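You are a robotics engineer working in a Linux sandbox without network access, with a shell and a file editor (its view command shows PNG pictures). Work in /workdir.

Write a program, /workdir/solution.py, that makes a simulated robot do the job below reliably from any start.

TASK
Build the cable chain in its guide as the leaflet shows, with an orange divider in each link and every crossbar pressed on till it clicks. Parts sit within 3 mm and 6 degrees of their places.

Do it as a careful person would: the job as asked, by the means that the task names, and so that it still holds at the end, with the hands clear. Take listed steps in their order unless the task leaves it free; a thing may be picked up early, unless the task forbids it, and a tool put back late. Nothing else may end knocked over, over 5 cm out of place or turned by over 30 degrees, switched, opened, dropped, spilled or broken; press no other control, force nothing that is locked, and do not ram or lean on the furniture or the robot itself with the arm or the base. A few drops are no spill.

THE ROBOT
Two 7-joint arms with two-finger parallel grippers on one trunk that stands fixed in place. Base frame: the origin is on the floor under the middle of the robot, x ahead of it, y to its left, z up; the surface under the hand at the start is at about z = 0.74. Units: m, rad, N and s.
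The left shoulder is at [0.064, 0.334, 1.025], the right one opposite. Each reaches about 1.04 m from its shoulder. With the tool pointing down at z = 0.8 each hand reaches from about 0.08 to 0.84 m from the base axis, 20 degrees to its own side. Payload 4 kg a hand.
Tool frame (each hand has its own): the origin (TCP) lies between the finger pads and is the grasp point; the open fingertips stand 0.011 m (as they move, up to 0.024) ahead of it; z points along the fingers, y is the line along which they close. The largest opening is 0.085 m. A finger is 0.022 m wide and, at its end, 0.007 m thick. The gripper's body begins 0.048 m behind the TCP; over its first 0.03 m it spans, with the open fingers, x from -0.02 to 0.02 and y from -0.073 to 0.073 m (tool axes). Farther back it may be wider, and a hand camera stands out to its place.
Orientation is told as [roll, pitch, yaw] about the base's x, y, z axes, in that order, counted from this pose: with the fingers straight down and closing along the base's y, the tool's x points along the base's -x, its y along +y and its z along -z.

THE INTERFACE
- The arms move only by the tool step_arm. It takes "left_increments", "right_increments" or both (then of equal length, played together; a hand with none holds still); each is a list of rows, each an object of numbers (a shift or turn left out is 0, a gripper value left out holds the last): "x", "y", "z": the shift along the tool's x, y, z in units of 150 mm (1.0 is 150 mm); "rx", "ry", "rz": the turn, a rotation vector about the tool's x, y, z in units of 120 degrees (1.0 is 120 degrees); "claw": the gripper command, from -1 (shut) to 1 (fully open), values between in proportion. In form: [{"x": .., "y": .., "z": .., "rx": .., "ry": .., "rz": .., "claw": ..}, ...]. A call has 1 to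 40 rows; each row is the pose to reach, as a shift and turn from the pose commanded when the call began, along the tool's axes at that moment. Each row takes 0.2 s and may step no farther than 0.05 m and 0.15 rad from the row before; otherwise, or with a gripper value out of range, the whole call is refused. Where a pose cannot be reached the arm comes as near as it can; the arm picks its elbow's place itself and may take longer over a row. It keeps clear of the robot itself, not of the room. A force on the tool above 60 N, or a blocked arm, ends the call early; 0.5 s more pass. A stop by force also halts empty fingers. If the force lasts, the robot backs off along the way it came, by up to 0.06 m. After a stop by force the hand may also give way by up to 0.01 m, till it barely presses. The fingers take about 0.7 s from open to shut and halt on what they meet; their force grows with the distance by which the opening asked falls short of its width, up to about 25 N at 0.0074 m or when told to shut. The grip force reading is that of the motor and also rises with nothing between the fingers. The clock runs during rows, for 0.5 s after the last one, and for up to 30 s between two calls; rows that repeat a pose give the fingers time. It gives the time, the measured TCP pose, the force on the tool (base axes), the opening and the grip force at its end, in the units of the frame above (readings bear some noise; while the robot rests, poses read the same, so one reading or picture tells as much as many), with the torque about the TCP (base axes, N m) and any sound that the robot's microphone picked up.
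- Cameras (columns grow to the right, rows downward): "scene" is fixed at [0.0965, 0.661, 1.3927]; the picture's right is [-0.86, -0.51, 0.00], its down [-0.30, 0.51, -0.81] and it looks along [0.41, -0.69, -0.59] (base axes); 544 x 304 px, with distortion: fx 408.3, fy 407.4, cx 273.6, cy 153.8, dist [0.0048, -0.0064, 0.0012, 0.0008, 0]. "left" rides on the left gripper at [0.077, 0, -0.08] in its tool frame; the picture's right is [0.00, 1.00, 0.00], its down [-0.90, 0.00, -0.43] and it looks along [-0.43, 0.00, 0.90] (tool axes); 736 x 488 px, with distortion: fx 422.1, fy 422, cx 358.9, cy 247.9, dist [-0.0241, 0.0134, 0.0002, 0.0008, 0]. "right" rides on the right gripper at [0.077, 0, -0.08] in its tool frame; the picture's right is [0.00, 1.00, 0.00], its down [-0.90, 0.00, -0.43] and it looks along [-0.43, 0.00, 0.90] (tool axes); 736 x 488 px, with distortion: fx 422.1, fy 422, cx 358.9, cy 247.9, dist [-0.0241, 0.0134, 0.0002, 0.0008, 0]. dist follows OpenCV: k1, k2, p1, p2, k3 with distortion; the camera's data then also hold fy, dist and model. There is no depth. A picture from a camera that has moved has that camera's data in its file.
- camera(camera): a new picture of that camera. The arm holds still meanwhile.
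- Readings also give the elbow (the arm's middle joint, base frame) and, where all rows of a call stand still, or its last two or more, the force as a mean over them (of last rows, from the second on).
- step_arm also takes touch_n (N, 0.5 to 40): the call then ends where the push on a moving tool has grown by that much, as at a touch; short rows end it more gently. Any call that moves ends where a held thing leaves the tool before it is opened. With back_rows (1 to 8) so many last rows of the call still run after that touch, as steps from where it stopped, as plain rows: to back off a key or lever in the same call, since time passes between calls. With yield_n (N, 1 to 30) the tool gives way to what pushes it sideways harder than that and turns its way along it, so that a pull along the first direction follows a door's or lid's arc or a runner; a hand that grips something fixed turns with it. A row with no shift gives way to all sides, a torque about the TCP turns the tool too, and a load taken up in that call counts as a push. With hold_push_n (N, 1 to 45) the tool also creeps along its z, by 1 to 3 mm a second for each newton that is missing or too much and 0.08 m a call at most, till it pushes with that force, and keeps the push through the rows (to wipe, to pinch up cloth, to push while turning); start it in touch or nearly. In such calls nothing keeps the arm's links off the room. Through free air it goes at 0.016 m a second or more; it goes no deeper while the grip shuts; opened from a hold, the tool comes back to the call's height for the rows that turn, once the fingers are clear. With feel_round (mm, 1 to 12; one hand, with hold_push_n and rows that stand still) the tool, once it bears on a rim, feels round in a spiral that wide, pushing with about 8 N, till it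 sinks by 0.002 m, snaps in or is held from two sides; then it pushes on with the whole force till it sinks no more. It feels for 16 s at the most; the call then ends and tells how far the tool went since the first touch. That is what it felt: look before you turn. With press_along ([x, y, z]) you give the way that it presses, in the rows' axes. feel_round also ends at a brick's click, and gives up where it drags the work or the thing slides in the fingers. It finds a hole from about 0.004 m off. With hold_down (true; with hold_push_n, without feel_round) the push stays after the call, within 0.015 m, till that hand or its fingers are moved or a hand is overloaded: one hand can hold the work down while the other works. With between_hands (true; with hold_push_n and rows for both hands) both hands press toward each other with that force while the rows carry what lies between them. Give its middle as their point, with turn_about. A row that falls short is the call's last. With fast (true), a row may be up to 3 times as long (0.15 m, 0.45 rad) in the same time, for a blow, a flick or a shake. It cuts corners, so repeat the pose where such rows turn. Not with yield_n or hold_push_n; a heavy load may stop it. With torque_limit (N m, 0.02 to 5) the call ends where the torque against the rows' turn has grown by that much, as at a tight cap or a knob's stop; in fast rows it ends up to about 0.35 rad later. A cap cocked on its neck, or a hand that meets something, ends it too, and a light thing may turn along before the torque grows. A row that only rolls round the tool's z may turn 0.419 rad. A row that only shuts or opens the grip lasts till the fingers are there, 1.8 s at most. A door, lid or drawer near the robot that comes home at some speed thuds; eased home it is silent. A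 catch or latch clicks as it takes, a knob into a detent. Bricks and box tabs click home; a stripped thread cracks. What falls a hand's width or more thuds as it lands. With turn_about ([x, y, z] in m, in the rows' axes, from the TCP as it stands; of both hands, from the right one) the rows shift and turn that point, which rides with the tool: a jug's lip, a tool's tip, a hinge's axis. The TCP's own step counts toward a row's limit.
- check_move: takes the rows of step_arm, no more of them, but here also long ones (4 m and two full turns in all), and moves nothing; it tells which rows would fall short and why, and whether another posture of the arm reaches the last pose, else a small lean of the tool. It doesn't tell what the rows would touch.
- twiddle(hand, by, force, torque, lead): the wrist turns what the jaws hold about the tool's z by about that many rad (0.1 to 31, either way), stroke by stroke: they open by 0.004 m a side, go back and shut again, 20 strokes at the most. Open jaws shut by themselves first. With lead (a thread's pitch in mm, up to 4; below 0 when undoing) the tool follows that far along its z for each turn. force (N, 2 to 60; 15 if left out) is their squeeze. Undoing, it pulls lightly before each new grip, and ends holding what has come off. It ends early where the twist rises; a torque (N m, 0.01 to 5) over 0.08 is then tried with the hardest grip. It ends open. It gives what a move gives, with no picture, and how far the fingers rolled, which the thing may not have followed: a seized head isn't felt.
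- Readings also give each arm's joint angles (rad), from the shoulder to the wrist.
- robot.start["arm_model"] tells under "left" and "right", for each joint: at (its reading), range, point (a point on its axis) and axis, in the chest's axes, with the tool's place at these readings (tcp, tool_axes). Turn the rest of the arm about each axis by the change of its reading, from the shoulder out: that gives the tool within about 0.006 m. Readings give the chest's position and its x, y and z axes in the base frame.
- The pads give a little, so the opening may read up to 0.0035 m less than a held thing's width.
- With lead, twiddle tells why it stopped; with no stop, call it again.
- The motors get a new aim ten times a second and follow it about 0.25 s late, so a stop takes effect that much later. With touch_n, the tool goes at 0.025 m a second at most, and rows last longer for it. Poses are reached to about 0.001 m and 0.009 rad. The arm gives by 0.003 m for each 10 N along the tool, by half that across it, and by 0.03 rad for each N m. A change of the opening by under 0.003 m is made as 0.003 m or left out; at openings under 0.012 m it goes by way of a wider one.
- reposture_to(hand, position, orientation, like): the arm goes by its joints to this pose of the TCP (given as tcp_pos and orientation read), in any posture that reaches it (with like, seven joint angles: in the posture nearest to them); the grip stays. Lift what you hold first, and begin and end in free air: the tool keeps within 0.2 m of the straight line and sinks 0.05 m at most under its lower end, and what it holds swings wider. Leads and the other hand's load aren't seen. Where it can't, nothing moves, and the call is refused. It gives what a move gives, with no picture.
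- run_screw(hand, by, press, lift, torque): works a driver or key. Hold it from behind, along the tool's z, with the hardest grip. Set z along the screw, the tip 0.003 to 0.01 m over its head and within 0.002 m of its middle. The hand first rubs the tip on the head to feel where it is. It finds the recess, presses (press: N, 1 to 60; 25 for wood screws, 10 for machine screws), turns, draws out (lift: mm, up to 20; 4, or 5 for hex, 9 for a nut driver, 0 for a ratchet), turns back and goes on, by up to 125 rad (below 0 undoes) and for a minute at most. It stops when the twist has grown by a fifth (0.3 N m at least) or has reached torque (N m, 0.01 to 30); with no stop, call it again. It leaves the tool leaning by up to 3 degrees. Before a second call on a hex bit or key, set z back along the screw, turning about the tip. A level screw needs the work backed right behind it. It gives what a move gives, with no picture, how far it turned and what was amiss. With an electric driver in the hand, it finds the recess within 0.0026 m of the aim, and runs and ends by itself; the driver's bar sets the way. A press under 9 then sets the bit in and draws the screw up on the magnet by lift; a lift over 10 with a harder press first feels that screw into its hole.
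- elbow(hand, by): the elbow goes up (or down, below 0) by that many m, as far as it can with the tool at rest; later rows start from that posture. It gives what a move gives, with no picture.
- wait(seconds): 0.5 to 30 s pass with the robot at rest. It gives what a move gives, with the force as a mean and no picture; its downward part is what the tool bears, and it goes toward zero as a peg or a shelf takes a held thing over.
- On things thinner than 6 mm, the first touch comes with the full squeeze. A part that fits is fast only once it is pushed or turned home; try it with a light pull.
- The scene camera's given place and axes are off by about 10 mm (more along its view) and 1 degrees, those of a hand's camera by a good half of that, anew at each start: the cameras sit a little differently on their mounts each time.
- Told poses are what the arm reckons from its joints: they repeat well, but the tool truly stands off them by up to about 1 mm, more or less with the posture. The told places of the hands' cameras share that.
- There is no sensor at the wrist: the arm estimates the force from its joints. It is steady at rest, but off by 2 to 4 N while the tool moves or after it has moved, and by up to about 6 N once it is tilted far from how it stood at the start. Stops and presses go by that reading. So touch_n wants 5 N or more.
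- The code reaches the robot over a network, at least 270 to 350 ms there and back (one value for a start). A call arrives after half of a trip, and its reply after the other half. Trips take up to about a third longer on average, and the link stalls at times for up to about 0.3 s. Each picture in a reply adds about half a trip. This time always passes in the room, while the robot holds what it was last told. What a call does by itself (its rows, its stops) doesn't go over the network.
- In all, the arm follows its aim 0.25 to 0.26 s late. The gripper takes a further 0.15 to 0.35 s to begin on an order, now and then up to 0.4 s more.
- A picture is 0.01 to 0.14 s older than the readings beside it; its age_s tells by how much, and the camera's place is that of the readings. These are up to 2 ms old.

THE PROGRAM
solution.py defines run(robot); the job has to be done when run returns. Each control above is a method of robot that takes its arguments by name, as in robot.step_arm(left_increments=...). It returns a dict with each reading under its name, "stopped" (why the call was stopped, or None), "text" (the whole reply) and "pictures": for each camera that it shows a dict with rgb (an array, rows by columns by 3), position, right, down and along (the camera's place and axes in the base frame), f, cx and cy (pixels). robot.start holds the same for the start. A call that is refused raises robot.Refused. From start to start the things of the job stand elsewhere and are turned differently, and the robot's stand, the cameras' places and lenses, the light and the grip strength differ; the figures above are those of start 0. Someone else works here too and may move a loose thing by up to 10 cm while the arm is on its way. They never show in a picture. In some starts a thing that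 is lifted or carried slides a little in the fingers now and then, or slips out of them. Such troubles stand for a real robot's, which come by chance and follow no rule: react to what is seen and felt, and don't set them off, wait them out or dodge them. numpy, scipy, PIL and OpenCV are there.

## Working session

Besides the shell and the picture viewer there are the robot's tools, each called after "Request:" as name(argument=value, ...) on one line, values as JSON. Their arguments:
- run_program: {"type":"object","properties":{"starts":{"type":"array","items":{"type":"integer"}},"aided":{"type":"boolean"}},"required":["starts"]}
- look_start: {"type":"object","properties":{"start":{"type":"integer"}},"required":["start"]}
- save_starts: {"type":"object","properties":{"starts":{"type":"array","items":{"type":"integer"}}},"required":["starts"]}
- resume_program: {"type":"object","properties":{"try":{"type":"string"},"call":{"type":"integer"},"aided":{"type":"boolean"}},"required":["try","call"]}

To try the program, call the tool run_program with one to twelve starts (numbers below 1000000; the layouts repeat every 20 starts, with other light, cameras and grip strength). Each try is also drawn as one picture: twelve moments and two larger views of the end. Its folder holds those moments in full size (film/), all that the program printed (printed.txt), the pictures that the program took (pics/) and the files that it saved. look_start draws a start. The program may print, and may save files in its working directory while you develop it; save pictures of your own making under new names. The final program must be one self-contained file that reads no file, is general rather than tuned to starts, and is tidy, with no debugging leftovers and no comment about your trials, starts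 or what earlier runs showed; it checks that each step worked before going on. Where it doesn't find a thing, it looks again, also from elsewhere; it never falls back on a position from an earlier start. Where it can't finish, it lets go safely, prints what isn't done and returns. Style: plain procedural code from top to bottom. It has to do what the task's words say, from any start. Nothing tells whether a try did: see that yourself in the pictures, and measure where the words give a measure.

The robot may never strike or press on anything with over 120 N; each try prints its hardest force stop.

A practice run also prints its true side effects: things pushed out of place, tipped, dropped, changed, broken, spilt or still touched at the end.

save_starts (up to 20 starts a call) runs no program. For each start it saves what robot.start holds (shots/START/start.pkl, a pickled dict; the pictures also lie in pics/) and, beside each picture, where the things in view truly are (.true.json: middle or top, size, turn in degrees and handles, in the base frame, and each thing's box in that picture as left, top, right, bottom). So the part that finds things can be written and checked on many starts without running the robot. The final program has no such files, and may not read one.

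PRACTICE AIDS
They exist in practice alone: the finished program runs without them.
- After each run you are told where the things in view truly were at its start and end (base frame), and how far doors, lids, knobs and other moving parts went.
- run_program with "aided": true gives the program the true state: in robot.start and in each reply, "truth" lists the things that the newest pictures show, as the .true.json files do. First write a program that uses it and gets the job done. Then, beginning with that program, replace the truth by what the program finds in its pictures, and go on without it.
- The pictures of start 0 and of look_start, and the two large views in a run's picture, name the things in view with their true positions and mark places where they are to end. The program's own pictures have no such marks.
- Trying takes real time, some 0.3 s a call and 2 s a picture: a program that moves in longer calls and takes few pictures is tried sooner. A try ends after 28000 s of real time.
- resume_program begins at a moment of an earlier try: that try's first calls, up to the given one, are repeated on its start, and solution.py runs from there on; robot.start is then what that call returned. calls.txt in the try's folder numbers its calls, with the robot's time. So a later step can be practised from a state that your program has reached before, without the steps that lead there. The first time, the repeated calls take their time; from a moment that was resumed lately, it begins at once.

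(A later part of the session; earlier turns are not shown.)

```bash
cd /workdir; ls; cat mk.sh; wc -l src/*; cat src/a_geom.py src/b_shape.py
```

```text
base.py
dims.py
e1.py
g1.pkl
g1.py
g2.pkl
g2.py
g3.py
g4.pkl
g4.py
g5.py
g6.py
k1.py
k2.py
lib.py
mk.sh
mkexp.py
mont.py
mounts.pkl
pads.pkl
pics
runs
shots
solution.py
src
start0
t1.py
t2.py
t3.py
t4.py
t5.py
t6.py
t7.py
t8.py
t9.py
top.py
tr.py
v
vis0.py
worlds.pkl
x_survey.py
#!/bin/bash
cd /workdir
if [ "$1" = final ]; then cat src/[a-y]*.py > solution.py; else cat src/[a-z]*.py > solution.py; fi
python -c "import ast;ast.parse(open('solution.py').read())" && wc -l solution.py
  111 src/a_geom.py
  164 src/b_shape.py
  359 src/c_see.py
  117 src/c_stray.py
   58 src/d_arm.py
   75 src/e_move.py
  318 src/f_plan.py
  412 src/g_work.py
  106 src/z_debug.py
 1720 total
"""Builds the cable chain: five links, the end bracket, five dividers, five crossbars.

Poses are 4x4 matrices. Shapes are written in millimetres, all else is in metres.
"""
from itertools import product

import cv2
import numpy as np
from scipy import fft
from scipy.spatial import ConvexHull, cKDTree
from scipy.spatial.transform import Rotation

inv = np.linalg.inv
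norm = np.linalg.norm
HANDS = ("left", "right")
TABLE = 0.740
WIDEST = 0.085
TOOL_DOWN = np.diag([-1.0, 1.0, -1.0, 1.0])
MOUNT = np.array([[0, -0.903, -0.4296, 0.077], [1, 0, 0, 0], [0, -0.4296, 0.903, -0.0804], [0, 0, 0, 1]])
EDGE = 0.03
CORNERS = np.array(list(product((0, 1), (2, 3), (4, 5))))
CELL = 0.0025
MAP_X, MAP_Y = (0.2, 1.099), (-0.65, 0.469)
LAYERS = (0.002, 0.013, 0.035, 0.265)
ON_TABLE = [0.01, 0.01, 1e-4, 2e-4, 2e-4, 0.1]


# ---------------------------------------------------------------- poses

def frame(shift=(0, 0, 0), turn=(0, 0, 0)):
    T = np.eye(4)
    T[:3, :3] = cv2.Rodrigues(np.array(turn, float))[0]
    T[:3, 3] = shift
    return T


def flat(x, y, z, yaw):
    return frame((x, y, z), (0, 0, yaw))


def tool_at(x, y, z, yaw=0.0, lean=0.0):
    """Tool pose; yaw is where the camera looks, lean swings the fingers that way."""
    return flat(x, y, z, yaw) @ frame(turn=(0, -lean, 0)) @ TOOL_DOWN


def raised(T, by):
    return frame((0, 0, by)) @ T


def at_height(T, z):
    return raised(T, z - T[2, 3])


def turn_of(R):
    return Rotation.from_matrix(R[:3, :3]).as_rotvec()


def tilt_of(T):
    return np.arccos(np.clip(T[2, 2], -1, 1))


def wrap(angle):
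    return (angle + np.pi) % (2 * np.pi) - np.pi


def place(T, points):
    return points @ T[:3, :3].T + T[:3, 3]


def adjoint(T):
    """The matrix that carries a small shift and turn from the frame T into the frame that T is told in."""
    return np.block([[T[:3, :3], np.cross(T[:3, 3], T[:3, :3].T).T], [np.zeros((3, 3)), T[:3, :3]]])


def apart(A, B):
    """Distance and angle between two poses."""
    return norm(A[:3, 3] - B[:3, 3]), norm(turn_of(A[:3, :3].T @ B[:3, :3]))


def between(A, B, step, turn):
    """Poses from A (left out) to B in steps no longer than given."""
    distance, angle = apart(A, B)
    count = max(1, int(np.ceil(max(distance / step, angle / turn))))
    w = turn_of(A[:3, :3].T @ B[:3, :3])
    poses = []
    for s in np.arange(1, count + 1) / count:
        T = A @ frame(turn=w * s)
        T[:3, 3] = A[:3, 3] + (B[:3, 3] - A[:3, 3]) * s
        poses.append(T)
    return poses


def heading(T):
    """Yaw of a tool pose, told by its closing axis."""
    return np.arctan2(-T[0, 1], T[1, 1])


def swing(A, B, long_way=False):
    """Tool poses from A (left out) to B that turn about the vertical the short or the long way round."""
    yaw = wrap(heading(B) - heading(A))
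    if long_way:
        yaw -= np.copysign(2 * np.pi, yaw)
    rest = turn_of((flat(0, 0, 0, yaw) @ A)[:3, :3].T @ B[:3, :3])
    shift = B[:3, 3] - A[:3, 3]
    count = int(max(norm(shift) / 0.04, (abs(yaw) + norm(rest)) / 0.14)) + 1
    poses = []
    for s in np.arange(1, count + 1) / count:
        T = flat(0, 0, 0, yaw * s) @ A @ frame(turn=rest * s)
        T[:3, 3] = A[:3, 3] + shift * s
        poses.append(T)
    return poses


# ---------------------------------------------------------------- shapes

def box(x0, x1, y0, y1, z0, z1):
    return [(x, y, z) for x in (x0, x1) for y in (y0, y1) for z in (z0, z1)]


def plate(profile, y0, y1):
    return [(x, y, z) for x, z in profile for y in (y0, y1)]


def rail(profile, x0, x1):
    return [(x, y, z) for y, z in profile for x in (x0, x1)]


def pairs(*solids):
    return [s for solid in solids for s in (solid, [(x, -y, z) for x, y, z in solid])]


def hook_plates(slot, back):
    """Both side plates with a slot open downward at x = slot, reaching back to x = back."""
    a, b = slot - 4.2, slot + 4.2
    nose = [(a, 5), (a - 3.2, 0), (a - 6, 0), (a - 10.5, 7), (a - 11.8, 17), (a - 10.5, 27),
            (a - 5.1, 33.4), (a, 33.4)]
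    body = [(b, 5), (b + 3, 0), (back, 0), (back, 33.4), (b, 33.4)]
    return pairs(plate(nose, 26, 29), box(a, b, 26, 29, 21, 33.4), plate(body, 26, 29))


def pin_plates(pin, back, z):
    """Both inner plates with their pins at x = pin, standing at height z."""
    side = [(back, 0), (pin + 10.3, 0), (pin + 14, 5), (pin + 16, 17), (pin + 14, 29),
            (pin + 10.3, 34), (back, 34)]
    stud = [(pin + 3.5 * np.cos(a), 17 + 3.5 * np.sin(a)) for a in np.arange(16) * np.pi / 8]
    solids = pairs(plate(side, 22.5, 25.5), plate(stud, 25.5, 28.5))
    return [[(x, y, h + z) for x, y, h in solid] for solid in solids]


def faces_of(solids):
    return [np.unique(ConvexHull(np.array(s) / 1000).equations.round(7), axis=0) for s in solids]


def make_shape(solids, step=0.002):
    """Faces, points along the sharp edges and points over the surface of a union of convex solids."""
    faces, points, ways, skin = faces_of(solids), [], [], []
    for solid in solids:
        corners = np.array(solid) / 1000
        hull = ConvexHull(corners)
        for i, triangle in enumerate(hull.simplices):
            for k, other in enumerate(hull.neighbors[i]):
                if other > i and hull.equations[i, :3] @ hull.equations[other, :3] < 0.9:
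                    a, b = corners[np.delete(triangle, k)]
                    count = int(norm(b - a) / step)
                    points += [a + (b - a) * (n + 0.5) / count for n in range(count)]
                    ways += [(b - a) / norm(b - a)] * count
            a, b, c = corners[triangle]
            count = int(max(norm(b - a), norm(c - a)) / step) + 1
            u, v = np.mgrid[:count + 1, :count + 1].reshape(2, -1, 1) / count
            skin.append((a + u * (b - a) + v * (c - a))[(u + v).ravel() < 1.001])
    points, ways, skin = np.array(points), np.array(ways), np.vstack(skin)
    across = np.cross(ways, [0.31, 0.57, 0.76])
    across /= norm(across, axis=1)[:, None]
    angles = (np.arange(36) * np.pi / 18 + 0.01)[:, None, None]
    ring = points + 1e-4 * (np.cos(angles) * across + np.sin(angles) * np.cross(ways, across))
    filled = np.any([(ring @ F[:, :3].T + F[:, 3]).max(-1) < 1e-6 for F in faces], axis=0).mean(0)
    once = np.sort(np.unique((points / 3e-4).round(), axis=0, return_index=True)[1])
    sharp = once[(filled[once] < 0.44) | ((filled[once] > 0.6) & (filled[once] < 0.9))]
    skin = skin[np.unique((skin / (1.5 * step)).round(), axis=0, return_index=True)[1]]
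    corners = np.vstack(solids) / 1000
    return {"faces": faces, "points": points[sharp], "ways": ways[sharp], "skin": skin, "step": step,
            "solids": [np.array(solid) / 1000 for solid in solids], "hull": corners[ConvexHull(corners).vertices],
            "middle": skin.mean(0), "low": corners.min(0), "high": corners.max(0),
            "radius": norm(corners, axis=1).max()}


def line_shape(lines, step=0.001):
    """A shape that is known only by some edges."""
    points, ways = [], []
    for a, b in np.array(lines) / 1000:
        count = int(norm(b - a) / step)
        points += [a + (b - a) * (n + 0.5) / count for n in range(count)]
        ways += [(b - a) / norm(b - a)] * count
    return {"points": np.array(points), "ways": np.array(ways), "step": step}


PAD_LINES = [[(-10.97, 42.73, -22), (-10.98, 42.77, 5)], [(-7, 42.7, 10.44), (6, 42.7, 10.45)],
             [(10.98, 44.22, -25), (10.94, 44.27, 5)], [(10.97, 49.36, -25), (10.93, 49.39, 5)],
             [(10.8, 44.5, 7.45), (10.8, 48.6, 7.45)], [(11.15, 45, -27.17), (11.15, 48.7, -27.17)]]
DIVIDER = [(-8.5, 0), (8.5, 0), (10, 1.5), (10, 28.5), (8.5, 30), (-8.5, 30), (-10, 28.5), (-10, 1.5)]
SHAPES = {
    "link": make_shape(
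        pin_plates(28, -10.2, 0) + hook_plates(-28, -10.2)
        + pairs(box(-10.2, 9.9, 25.5, 29, 0, 34),
                rail([(2.4, 3.8), (5.3, 3.8), (5.3, 12), (3.45, 12), (2.4, 10)], 14.4, 41.5))
        + [box(14.4, 41.5, -22.5, 22.5, 0, 3.8), box(14.4, 16.9, -2.4, 2.4, 3.8, 12),
           box(39, 41.5, -2.4, 2.4, 3.8, 12)]),
    "end bracket": make_shape(
        hook_plates(-22, -4) + [box(-4, 1, -29, 29, 0, 34), box(1, 38, -29, 29, 0, 3)]),
    "divider": make_shape([plate(DIVIDER, -2, 2)], 0.001),
    "divider ends": dict(make_shape([plate(DIVIDER, -2, 2)], 0.001), **line_shape(
        4 * [[(x, -1.01, z), (x, 1.01, z)] for x, z in DIVIDER if z in (1.5, 30)]
        + pairs([(10, 2, 1.5), (10, 2, 7.5)], [(-10, 2, 1.5), (-10, 2, 7.5)]))),
    "crossbar": make_shape(
        [box(-9, 9, -29, 29, 10, 14)]
        + pairs(rail([(17.7, 0), (20, 0), (22.2, 4), (22.2, 10), (17.7, 10)], -8, 8)), 0.0015),
    "guide": make_shape(
        pin_plates(0, -18.5, 4) + pairs(rail([(30, 4), (34, 4), (34, 11), (32, 11), (30, 7.5)], -50, 360))
        + [box(-28, -18.5, -29, 29, 4, 38), box(-50, 360, -34, 34, 0, 4)]),
    "rack": make_shape(
        [box(-20, 20, -100, 100, 0, 8)]
        + [box(-20, 20, 42 * k + y, 42 * k + y + 5.7, 8, 16) for k in range(-2, 3) for y in (-8.5, 2.8)]),
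    "pads": dict(line_shape(pairs(*PAD_LINES)), faces=[], radius=0.06),
    "leaflet": make_shape([rail([(0, 0), (0.9, 0), (148.9, 265), (148, 265)], -210, 210)], 0.006),
}


def thing(kind, pose):
    return {"kind": kind, "shape": SHAPES[kind], "pose": pose, "built": False}


def of_kind(things, kind):
    return [item for item in things if item["kind"] == kind]


def middle_of(item):
    return place(item["pose"], item["shape"]["middle"])


def foot(shape, pose):
    """Height of the shape's lowest point."""
    return place(pose, shape["hull"])[:, 2].min()


def on_table(shape, turned, x, y):
    """The pose that is turned like the given one and touches the table, with the shape's middle over x, y."""
    pose = frame((x, y, 0) - place(turned, shape["middle"])) @ turned
    return raised(pose, TABLE - foot(shape, pose))


def settled(shape, pose):
    """The pose turned the way in which the shape comes to rest when it is let go on the table."""
    ways = np.array([(0, 0, 0)] + [(np.cos(a), np.sin(a), 0) for a in np.radians(np.arange(360))])
    for step in (0.02, 0.005, 0.001):
        ups = Rotation.from_rotvec(step * ways).as_matrix()[:, 2]
        while best := (ups @ pose[:3, :3] @ (shape["hull"] - shape["middle"]).T).min(1).argmax():
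            pose = frame(turn=step * ways[best]) @ pose
    return pose


def tip_ahead(opening):
    """How far the fingertips stand ahead of the TCP."""
    return np.sqrt(0.057 ** 2 - (opening / 2 - 0.0058) ** 2) - 0.0333 + 0.0002


def gripper_boxes(opening):
    """Boxes round the gripper in the tool frame, pads first, as rows of x0 x1 y0 y1 z0 z1."""
    w, tip = 500 * opening, 1000 * tip_ahead(opening)
    finger = [(-11, 11, w, w + 6.5, tip - 37.5, tip), (-7.5, 7.5, w + 6.5, w + 12, tip - 37.5, tip - 6),
              (-15, 15, w - 8, w + 31, -50, tip - 37.5)]
    sides = [b for x0, x1, y0, y1, z0, z1 in finger
             for b in ((x0, x1, y0, y1, z0, z1), (x0, x1, -y1, -y0, z0, z1))]
    half = max(w + 31, 68)
    body = [(-20, 20, -half, half, -95, -45), (-56, 99, -45, 45, -125, -80), (-45, 84, -46, 46, -185, -125)]
    return np.array(sides + body) / 1000
```

```bash
cd /workdir; cat src/d_arm.py src/e_move.py src/f_plan.py
```

```text
# ---------------------------------------------------------------- arm model

def read_arm(start, hand):
    model = start["arm_model"][hand]
    chest = np.eye(4)
    chest[:3, :3] = np.array(start["chest axes"]).T
    chest[:3, 3] = start["chest position"]
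    tool = np.eye(4)
    tool[:3, :3] = Rotation.from_matrix(np.array(model["tool_axes"]).T).as_matrix()
    tool[:3, 3] = model["tcp"]
    axes = np.array(model["axis"]) @ chest[:3, :3].T
    return {"at": np.array(model["at"]), "range": np.array(model["range"]),
            "axes": axes / norm(axes, axis=1)[:, None],
            "points": place(chest, np.array(model["point"])), "tool": chest @ tool}


def forward(arm, joints):
    """Tool pose, Jacobian and joint places for the given joint angles."""
    R, t = np.eye(3), np.zeros(3)
    axes, points = np.empty((7, 3)), np.empty((7, 3))
    for i, angle in enumerate(joints - arm["at"]):
        axes[i] = R @ arm["axes"][i]
        points[i] = R @ arm["points"][i] + t
        R = R @ cv2.Rodrigues(arm["axes"][i] * angle)[0]
        t = points[i] - R @ arm["points"][i]
    T = np.eye(4)
    T[:3] = R @ arm["tool"][:3]
    T[:3, 3] += t
    return T, np.vstack([np.cross(axes, T[:3, 3] - points).T, axes.T]), points


def solve_joints(arm, joints, goal):
    """Nearest joint angles that put the tool at a close-by goal, or None."""
    for _ in range(6):
        T, J, _ = forward(arm, joints)
        error = np.r_[goal[:3, 3] - T[:3, 3], cv2.Rodrigues(goal[:3, :3] @ T[:3, :3].T)[0].ravel()]
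        if norm(error) < 5e-4:
            return joints
        joints = joints + J.T @ np.linalg.solve(J @ J.T + 1e-6 * np.eye(6), error)
    return None


def swivelled(arm, joints, by):
    """The posture with the same tool pose and the elbow swung so far round the shoulder-wrist line."""
    goal, _, points = forward(arm, joints)
    line = (points[5] - points[1]) / norm(points[5] - points[1])
    count = int(abs(by) / 0.04) + 1
    for _ in range(count):
        _, J, points = forward(arm, joints)
        free = np.linalg.svd(J)[2][-1]
        side = np.cross(line, points[3] - points[1])
        rate = (forward(arm, joints + 1e-3 * free)[2][3] - points[3]) @ side / (side @ side) / 1e-3
        joints = solve_joints(arm, joints + free * by / count / rate, goal)
        if joints is None:
            return None
    return joints


# ---------------------------------------------------------------- moving

class Trouble(Exception):
    """A step did not go as planned."""


def reading(cell, hand, name):
    return cell["reply"][f"{hand}_{name}"]


def joints_of(cell, hand):
    return np.array(reading(cell, hand, "joint angles"))


def measured(cell, hand):
    T = np.eye(4)
    T[:3, :3] = Rotation.from_euler("xyz", reading(cell, hand, "orientation")).as_matrix()
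    T[:3, 3] = reading(cell, hand, "tcp_pos")
    return T @ TOOL_DOWN


def command(cell, name, **arguments):
    """Calls one of the robot's controls and keeps its reply; gives why it was stopped, if it was."""
    try:
        cell["reply"] = getattr(cell["robot"], name)(**arguments)
    except cell["robot"].Refused as refusal:
        raise Trouble(f"a move was refused: {refusal}")
    cell["clicks"] += "snap" in str(cell["reply"].get("heard"))
    return cell["reply"]["stopped"]


def send(cell, hand, poses, opening=None, **options):
    """Plays the poses as rows and keeps track of the pose that the arm is left aiming at."""
    begin = cell["aim"][hand]
    rows = []
    for T in poses:
        local = inv(begin) @ T
        values = np.r_[local[:3, 3] / 0.15, turn_of(local) / np.radians(120)]
        rows.append(dict(zip(("x", "y", "z", "rx", "ry", "rz"), values.tolist())))
        if opening is not None:
            rows[-1]["claw"] = 2 * opening / WIDEST - 1
    stopped = command(cell, "step_arm", **{f"{hand}_increments": rows}, **options)
    now, aim = measured(cell, hand), poses[-1].copy()
    if stopped and "row's line" in stopped:
        line = aim[:3, 3] - begin[:3, 3]
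        aim[:3, 3] = begin[:3, 3] + line * ((now[:3, 3] - begin[:3, 3]) @ line / max(line @ line, 1e-12))
    elif stopped:
        aim = now
    cell["aim"][hand] = aim
    return stopped


def travel(cell, hand, poses, opening=None):
    """Follows poses through free air."""
    for first in range(0, len(poses), 18):
        piece = poses[first:first + 18]
        if first + 18 >= len(poses):
            piece = piece + piece[-1:]
        stopped = send(cell, hand, piece, opening)
        if stopped:
            raise Trouble(f"the {hand} arm was stopped: {stopped}")
    if apart(measured(cell, hand), poses[-1])[0] > 0.008:
        cell["aim"][hand] = measured(cell, hand)
        raise Trouble(f"the {hand} arm fell short")


def set_posture(cell, hand, goal, joints):
    orientation = Rotation.from_matrix((goal @ TOOL_DOWN)[:3, :3]).as_euler("xyz")
    stopped = command(cell, "reposture_to", hand=hand, position=goal[:3, 3].tolist(),
                      orientation=orientation.tolist(), like=joints.tolist())
    cell["aim"][hand] = measured(cell, hand) if stopped else goal
    if stopped:
        raise Trouble(f"the {hand} arm was stopped: {stopped}")


# ---------------------------------------------------------------- planning

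HOME = {"left": tool_at(0.50, 0.32, 1.10, 2.6), "right": tool_at(0.50, -0.30, 1.10, 2.6)}
PARK = {"left": tool_at(0.42, 0.42, 1.10, 2.6), "right": tool_at(0.38, -0.31, 1.10, 2.6)}
POSTURE = {"left": [0, 0.3, 0, 1.3, 0, 1.5, 0.5], "right": [0.3, 0.32, 0.35, 1.33, -0.1, 1.53, -0.5]}
SWIVELS = {"left": (0, 0.4, -0.4), "right": (0, -0.35, -0.7, 0.3)}
ARM_ROOM = np.array([0.09, 0.09, 0.09, 0.09, 0.08, 0.075, 0.07, 0.07, 0.055, 0.05, 0, 0])
REACH = 0.722
HOVER = 0.065
LIFT = 0.055

# kind: how far the fingertips go past the point of a pinch and how far they stay above the part's foot, and the
# pinches: the axis to close along, the point midway between the two faces, their distance (all in mm)
GRIPS = {"link": (11, 13, [(1, (-4, 0, 24), 58), (1, (-14, 0, 24), 58)]),
         "end bracket": (11, 13, [(1, (-8, 0, 24), 58)]),
         "divider": (10, 12, [(1, (0, 0, 22), 4)]),
         "crossbar": (4.5, 4.5, [(1, (0, 0, 12), 58)])}
# further pinches, good only for moving a part about or turning it
PINCHES = {"link": [(1, (-4, 0, 10), 58), (2, (0, -26, 17), 34), (2, (0, 26, 17), 34)]
           + [(1, (0, y, z), 6.5) for y in (-25.75, 25.75) for z in (24, 10)],
           "end bracket": [(1, (-8, 0, 10), 58), (2, (-8, -22, 17), 34), (2, (-8, 22, 17), 34),
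                           (0, (-1.5, 0, 24), 5), (2, (22, -20, 1.5), 3), (2, (22, 20, 1.5), 3)],
           "divider": [(0, (0, 0, z), 20) for z in (21, 15, 9)] + [(2, (x, 0, 15), 30) for x in (0, -5, 5)]
           + [(1, (0, 0, 8), 4)],
           "crossbar": [(0, (0, y, 12), 18) for y in (0, -18, 18)] + [(1, (x, 0, 12), 58) for x in (-5, 5)]}
CLOSING = [frame(turn=(0, 0, np.pi / 2)), np.eye(4), frame(turn=(np.pi / 2, 0, 0))]


def off_foot(part, pose, point, tips):
    """The tool pose (in the part's frame) drawn up along the pads till the fingertips clear the part's foot."""
    floor, tool = foot(part["shape"], part["pose"]), part["pose"] @ pose
    margin = np.clip(place(part["pose"], point)[2] - floor - 0.006, 0.0007, GRIPS[part["kind"]][1] / 1000)
    up = tool[2, :3] * [1, 0, 1]
    return pose @ frame(up / (up @ up) * max(floor + margin - place(tool, tips)[:, 2].min(), 0))


def grasps(part, goal, way):
    """Ways to hold a part till it is at the goal; if the way is "askew", off square to its faces."""
    depth, _, pinches = GRIPS[part["kind"]]
    pinches = pinches + ([] if way == "build" else PINCHES[part["kind"]])
    slants = list(product(np.arange(-3, 4) * 0.23, (0, -0.2, 0.2))) if way == "askew" else [(0, 0)]
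    skin, ends, found = part["shape"]["skin"], (part, dict(part, pose=goal)), []
    for (rank, (axis, point, width)), flip, angle in product(enumerate(pinches), (0, np.pi), range(48)):
        point, width = np.array(point) / 1000, width / 1000
        square = CLOSING[axis] @ tool_at(0, 0, 0, flip, angle * np.pi / 24)
        if (max(np.pi - tilt_of(end["pose"] @ square) for end in ends) > (0.8 if way == "build" else 1.06)
                or way == "askew" and width > 0.03):
            continue
        up = part["pose"][2, :3]
        for skew, roll in slants:
            span = width / np.cos(skew) + 0.022 * np.tan(abs(skew)) + 0.01 * abs(roll)
            opening = max(span + 0.01, 0.02)
            tips = np.vstack([gripper_boxes(w)[:2, CORNERS].reshape(-1, 3) for w in (width, opening)])
            pose = (frame(point, skew * up) @ frame(turn=roll * np.cross(square[:3, 1], up)) @ square
                    @ frame((0, 0, depth / 1000 - tip_ahead(width))))
            for end in ends:
                pose = off_foot(end, pose, point, tips)
            cost = sum(1.5 * (np.pi - tilt_of(T)) ** 2 + 0.2 * max(-T[2, 0], 0) for T in (part["pose"] @ pose, goal @ pose))
            if all(gaps(gripper_boxes(w), pose, skin).min() > 0 for w in (span + 0.001, opening)):
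                found.append({"pose": pose, "width": width, "span": span, "opening": opening,
                              "cost": cost + 0.1 * min(rank, 3) + 2 * abs(skew) + 4 * abs(roll)})
    return found


def skeleton(points, tool):
    """Points along the arm, from the shoulder to the TCP."""
    knots = np.array([points[1], points[3], points[5], tool[:3, 3]])
    share = np.array([0.25, 0.5, 0.75, 1])[:, None]
    return np.vstack([a + (b - a) * share for a, b in zip(knots, knots[1:])])


def gaps(boxes, pose, cloud):
    """For each box in the pose's frame, its distance to the nearest of the points."""
    local = place(inv(pose), cloud)
    local = local[(np.abs(local) < 0.21).all(1)][:, None]
    outside = np.maximum(boxes[:, 0::2] - local, local - boxes[:, 1::2]).clip(0)
    return np.sqrt((outside ** 2).sum(-1).min(0, initial=1.0))


def surroundings(cell, hand, but=None):
    """What a hand has to keep clear of: the things on the table, the leaflet, the wall, the other arm."""
    clouds = {"low": [np.zeros((1, 3))], "leaflet": [np.zeros((1, 3))]}
    for item in cell["things"]:
        if item is not but:
            clouds["leaflet" if item["kind"] == "leaflet" else "low"].append(
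                place(item["pose"], item["shape"]["skin"]))
    room = {name: np.vstack(parts) for name, parts in clouds.items()}
    other = HANDS[1 - HANDS.index(hand)]
    tool, _, points = forward(cell["arms"][other], cell["parked"][other])
    room.update(arm=cell["arms"][hand], tree=cKDTree(room["leaflet"]), other=skeleton(points, tool),
                plan=cKDTree(room["low"][:, :2]), top=max(room["low"][:, 2].max(), TABLE), edge=cell["edge"],
                wall=cell["wall"], guide=next((t["pose"][0, 3] for t in cell["things"]), 0.6))
    return room


def hand_clear(room, tool, opening, held=None, fingers=True):
    """Whether the gripper, and what it holds (shape, pose in the tool frame), touch nothing at this pose."""
    boxes = gripper_boxes(opening)
    corners = place(tool, boxes[:, CORNERS])
    need = np.array([0.002] * 4 + [0.004] * 2 + [0.008] * 3)
    if (corners[..., 1].min() < room["wall"] + 0.003 or (corners[..., 2].min(1) < TABLE + need - 0.0015).any()
            or gaps(boxes, tool, room["leaflet"]).min() < 0.011):
        return False
    if held:
        bounds = np.c_[held[0]["low"], held[0]["high"]].reshape(1, 6)
        if (place(tool @ held[1], bounds[0, CORNERS])[:, 1].min() < room["wall"] + 0.004
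                or gaps(bounds, tool @ held[1], room["leaflet"])[0] < 0.008
                or foot(held[0], tool @ held[1]) < room["top"] + 0.002):
            return False
    low = corners[..., 2].min(1) < room["top"] + need
    low[:4] &= fingers
    return not low.any() or (gaps(boxes[low], tool, room["low"]) > need[low]).all()


def follow(room, joints, poses, opening, held=None, fingers=True):
    """The joint angles after these poses, or None if the arm cannot follow them or would touch something."""
    arm = room["arm"]
    for tool in poses:
        joints = solve_joints(arm, joints, tool)
        if joints is None or joints[3] < 0.3 or abs(joints[5]) < 0.25:
            return None
        if (joints < arm["range"][:, 0] + 0.08).any() or (joints > arm["range"][:, 1] - 0.08).any():
            return None
        bones = skeleton(forward(arm, joints)[2], tool)
        if ((bones[:, 1] - ARM_ROOM < room["wall"]).any() or (room["tree"].query(bones)[0] < ARM_ROOM).any()
                or norm(bones[:, None] - room["other"], axis=-1).min() < 0.17
                or not hand_clear(room, tool, opening, held, fingers)):
            return None
    return joints


def exposure(room, poses, held):
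    """How much of a carry leads over other things, the chain or the table's edge, where a fall does harm."""
    spots = np.array([(tool @ held[1])[:2, 3] for tool in poses])
    near = np.clip((held[0]["radius"] + 0.03 - room["plan"].query(spots)[0]) / 0.03, 0, 1)
    chain = np.clip((0.07 - np.abs(spots[:, 0] - room["guide"])) / 0.03, 0, 1) * near
    return (0.15 + near + 2 * chain + 5 * (spots[:, 0] < room["edge"] + 0.07)).sum()


def route(room, joints, start, end, opening, held=None):
    """Free poses from start to end, straight or by way of the open table, and the joints there."""
    def moved(T, x, y, z):
        return frame((x, y, z) - T[:3, 3]) @ T

    (x0, y0, z0), (x1, y1, z1) = start[:3, 3], end[:3, 3]
    x, z = min(room["guide"] - 0.03, 0.55), (z0 + z1) / 2
    ways = [[]]
    for y in np.clip([y1, y0, (y0 + y1) / 2], -0.25, 0.25):
        middle = [moved(start, x, y, z), moved(end, x, y, z)]
        ways += [middle, [moved(start, min(x, x0), y0, z0)] + middle + [moved(end, min(x, x1), y1, z1)]]
    if held:
        lane = min(x1, room["guide"] - 0.095)
        exits = [(x0 + 0.07 * np.cos(a), y0 + 0.07 * np.sin(a)) for a in np.arange(8) * np.pi / 4]
        ways += [[moved(start, *spot, z0), moved(end, lane, y1, z1)]
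                 for spot in exits + [(lane, y0), (lane, y1), (lane, max(y0, -0.2)), (lane, min(y0, 0.2))]]
    paths = []
    for way, long_way in product(ways, (False, True)):
        knots = [start] + way + [end]
        paths.append([T for k in range(len(knots) - 1)
                      for T in swing(knots[k], knots[k + 1], long_way and k == len(way) // 2)])
    for poses in sorted(paths, key=lambda path: exposure(room, path, held)) if held else paths:
        reached = follow(room, joints, poses, opening, held)
        if reached is not None:
            return poses, reached
    return None, None


def stretch(arm, tool):
    """Distance from the shoulder to the wrist for a tool pose."""
    return norm(place(tool @ inv(arm["tool"]), arm["points"][5]) - arm["points"][1])


def hover_over(tool):
    return tool @ frame((0, 0, HOVER / tool[2, 2]))


def approaches(cell, room, hand, pick, lifted, opening):
    """The postures in which the arm can take hold and lift, each with the route there and the joints after it."""
    found, hover = [], hover_over(pick)
    if all(hand_clear(room, tool, opening) for tool in between(hover, pick, 0.01, 1)[::-1]):
        for posture in cell["postures"][hand]:
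            poses, joints = route(room, posture, HOME[hand], hover, opening)
            joints = follow(room, joints, swing(hover, pick) + swing(pick, lifted), opening) if poses else None
            found += [] if joints is None else [(posture, poses, joints)]
    return found


def delivery(room, joints, step):
    """The route on which the lifted part can be carried, if the arm can also put it down and leave."""
    grasp, put = step["grasp"], step["goal"] @ step["grasp"]["pose"]
    building = step["way"] == "build"
    leave = step["above"] if building else hover_over(put)
    if hand_clear(room, put, grasp["opening"], fingers=not building):
        held = (step["part"]["shape"], inv(grasp["pose"]))
        carry, joints = route(room, joints, step["lifted"], step["above"], grasp["width"], held)
        if carry:
            down = swing(step["above"], put) + swing(put, leave)
            joints = follow(room, joints, down, grasp["opening"], fingers=not building)
        if joints is not None and route(room, joints, leave, PARK[step["hand"]], grasp["opening"])[0]:
            return carry
    return None


def plan(cell, part, goals, way):
    """The easiest way to bring a part to one of the goals, played through on the arm model, or None."""
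    rooms = {hand: surroundings(cell, hand, but=part) for hand in HANDS}
    level = max(TABLE + LIFT, rooms["left"]["top"] + 0.012) + 0.02 * (tilt_of(part["pose"]) > 0.5)
    rises = [level - foot(part["shape"], T) for T in (part["pose"], goals[0])]
    options = []
    for (hand, room), grasp in product(rooms.items(), grasps(part, goals[0], way)):
        pick = part["pose"] @ grasp["pose"]
        far = max(stretch(room["arm"], T) for T in (pick, raised(pick, rises[0]), hover_over(pick)))
        failures = sum(np.less(apart(pick, tool), (0.01, 0.3)).all() for tool in cell["failed"])
        for goal in goals if far < REACH else []:
            put = goal @ grasp["pose"]
            farthest = max(far, stretch(room["arm"], put), stretch(room["arm"], raised(put, rises[1])))
            cost = grasp["cost"] + 12 * max(farthest - 0.67, 0) + farthest + 0.02 * apart(pick, put)[1]
            if farthest < REACH:
                options.append((cost + 0.3 * failures, {
                    "hand": hand, "part": part, "grasp": grasp, "goal": goal, "way": way,
                    "lifted": raised(pick, rises[0]), "above": raised(put, rises[1])}))
    ways, tries = {}, 0
    for _, step in sorted(options, key=lambda option: option[0]):
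        hand, grasp = step["hand"], step["grasp"]
        if (hand, id(grasp)) not in ways:
            ways[hand, id(grasp)] = approaches(cell, rooms[hand], hand, part["pose"] @ grasp["pose"],
                                               step["lifted"], grasp["opening"])
        for posture, approach, joints in ways[hand, id(grasp)]:
            carry, tries = delivery(rooms[hand], joints, step), tries + 1
            if carry:
                return dict(step, posture=posture, approach=approach, carry=carry)
        if tries > 600:
            break
    return None


def astray(part):
    """Whether a loose part does anything but stand upright on the table or in the rack."""
    return tilt_of(part["pose"]) > 0.1 or part["pose"][2, 3] > TABLE + 0.002 and "rack" not in part


def in_the_way(part, guide):
    """Whether a loose part takes up room that the chain or the fingers that build it need."""
    x, y, z = place(inv(guide["pose"]) @ part["pose"], part["shape"]["skin"]).T
    return ((x > -0.03) & (x < 0.345) & (np.abs(y) < np.where(z > 0.016, 0.048, 0.033))).any()


def turns(part):
    """Ways to have a part turned when it is let go, first those from which it settles most nearly upright."""
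    shape, pose, tilt = part["shape"], part["pose"], tilt_of(part["pose"])
    axes = [np.cross(pose[:3, 2], (0, 0, 1))] if tilt < 2.6 else [s * pose[:3, k] for k in (1, 0) for s in (1, -1)]
    rated = []
    for axis, angle in product(axes, [tilt, *np.radians(np.arange(120, 30, -10))] if tilt > 0.01 else []):
        turned, less = (frame(turn=a * axis / norm(axis)) @ pose for a in (angle, angle - 0.15))
        rest = settled(shape, turned)
        left, fall = tilt_of(rest), apart(rest, turned)[1]
        sure = fall < 0.06 or abs(tilt_of(settled(shape, less)) - left) < 0.2
        if angle <= tilt and sure and left < max(tilt - 0.7, 0.1):
            rated.append((left + 0.5 * fall, turned))
    return [turned for _, turned in sorted(rated, key=lambda pair: pair[0])]


def free_spots(cell, part, turned):
    """Poses on the open table, within easy reach of both hands, in which the part could be set down."""
    room = surroundings(cell, "left", but=part)
    spots = np.array(list(product(np.arange(cell["edge"] + 0.07, room["guide"], 0.02), np.arange(-0.3, 0.3, 0.02))))
    free = room["plan"].query(spots)[0] - part["shape"]["radius"]
    cost = np.abs(spots - (0.46, 0)) @ (1, 0.5) + 4 * (0.05 - free).clip(0)
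    chosen = []
    for spot in spots[free > 0.012][np.argsort(cost[free > 0.012])]:
        if len(chosen) < 2 and all(norm(spot - other) > 0.07 for other in chosen):
            chosen.append(spot)
    return [on_table(part["shape"], flat(0, 0, 0, yaw) @ turned, *spot)
            for spot in chosen for yaw in np.arange(8) * np.pi / 4]


def plan_step(cell, kind, goals):
    """What to do next: set right a part that lies amiss, build one in, or move one to where it can be taken."""
    def misses(part):
        return sum(norm(tool[:3, 3] - middle_of(part)) < 0.04 for tool in cell["failed"]) // 2

    loose = sorted((item for item in cell["things"] if item["kind"] in GRIPS and not item["built"]),
                   key=lambda item: -item["pose"][1, 3])
    amiss = [part for part in loose if astray(part) or in_the_way(part, cell["things"][0])]
    ready = [part for part in of_kind(loose, kind) if not astray(part)]
    jobs = [(part, way) for part in amiss for way in ("turn", "move", "askew")]
    jobs += [(part, way) for way in ("build", "move", "askew") for part in ready]
    for part, way in sorted(jobs, key=lambda job: misses(job[0])):
        for turned in turns(part) if way == "turn" else [settled(part["shape"], part["pose"])]:
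            places = goals if way == "build" else free_spots(cell, part, turned)
            step = plan(cell, part, places, way) if places else None
            if step:
                return step
    return None


def slot_pose(guide, kind, number):
    """Where a part belongs; links, dividers and crossbars are numbered from 1 at the fixed bracket."""
    x, z = {"link": (56 * number - 28, 4), "end bracket": (302, 4),
            "divider": (56 * number, 8), "crossbar": (56 * number, 29)}[kind]
    return guide @ frame((x / 1000, 0, z / 1000))


def new_cell(start):
    """All that the program knows; things[0] is the guide."""
    cell = {"reply": start, "things": [], "links": [], "held": None, "failed": [], "clicks": 0, "wall": -0.47,
            "edge": 0.2, "mounts": {}, "arms": {hand: read_arm(start, hand) for hand in HANDS}, "postures": {},
            "parked": {}}
    cell["aim"] = {hand: measured(cell, hand) for hand in HANDS}
    for hand, arm in cell["arms"].items():
        joints = solve_joints(arm, np.array(POSTURE[hand]), HOME[hand])
        cell["postures"][hand] = [swivelled(arm, joints, by) for by in SWIVELS[hand]]
        for tool in swing(HOME[hand], PARK[hand]):
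            joints = solve_joints(arm, joints, tool)
        cell["parked"][hand] = joints
    return cell
```

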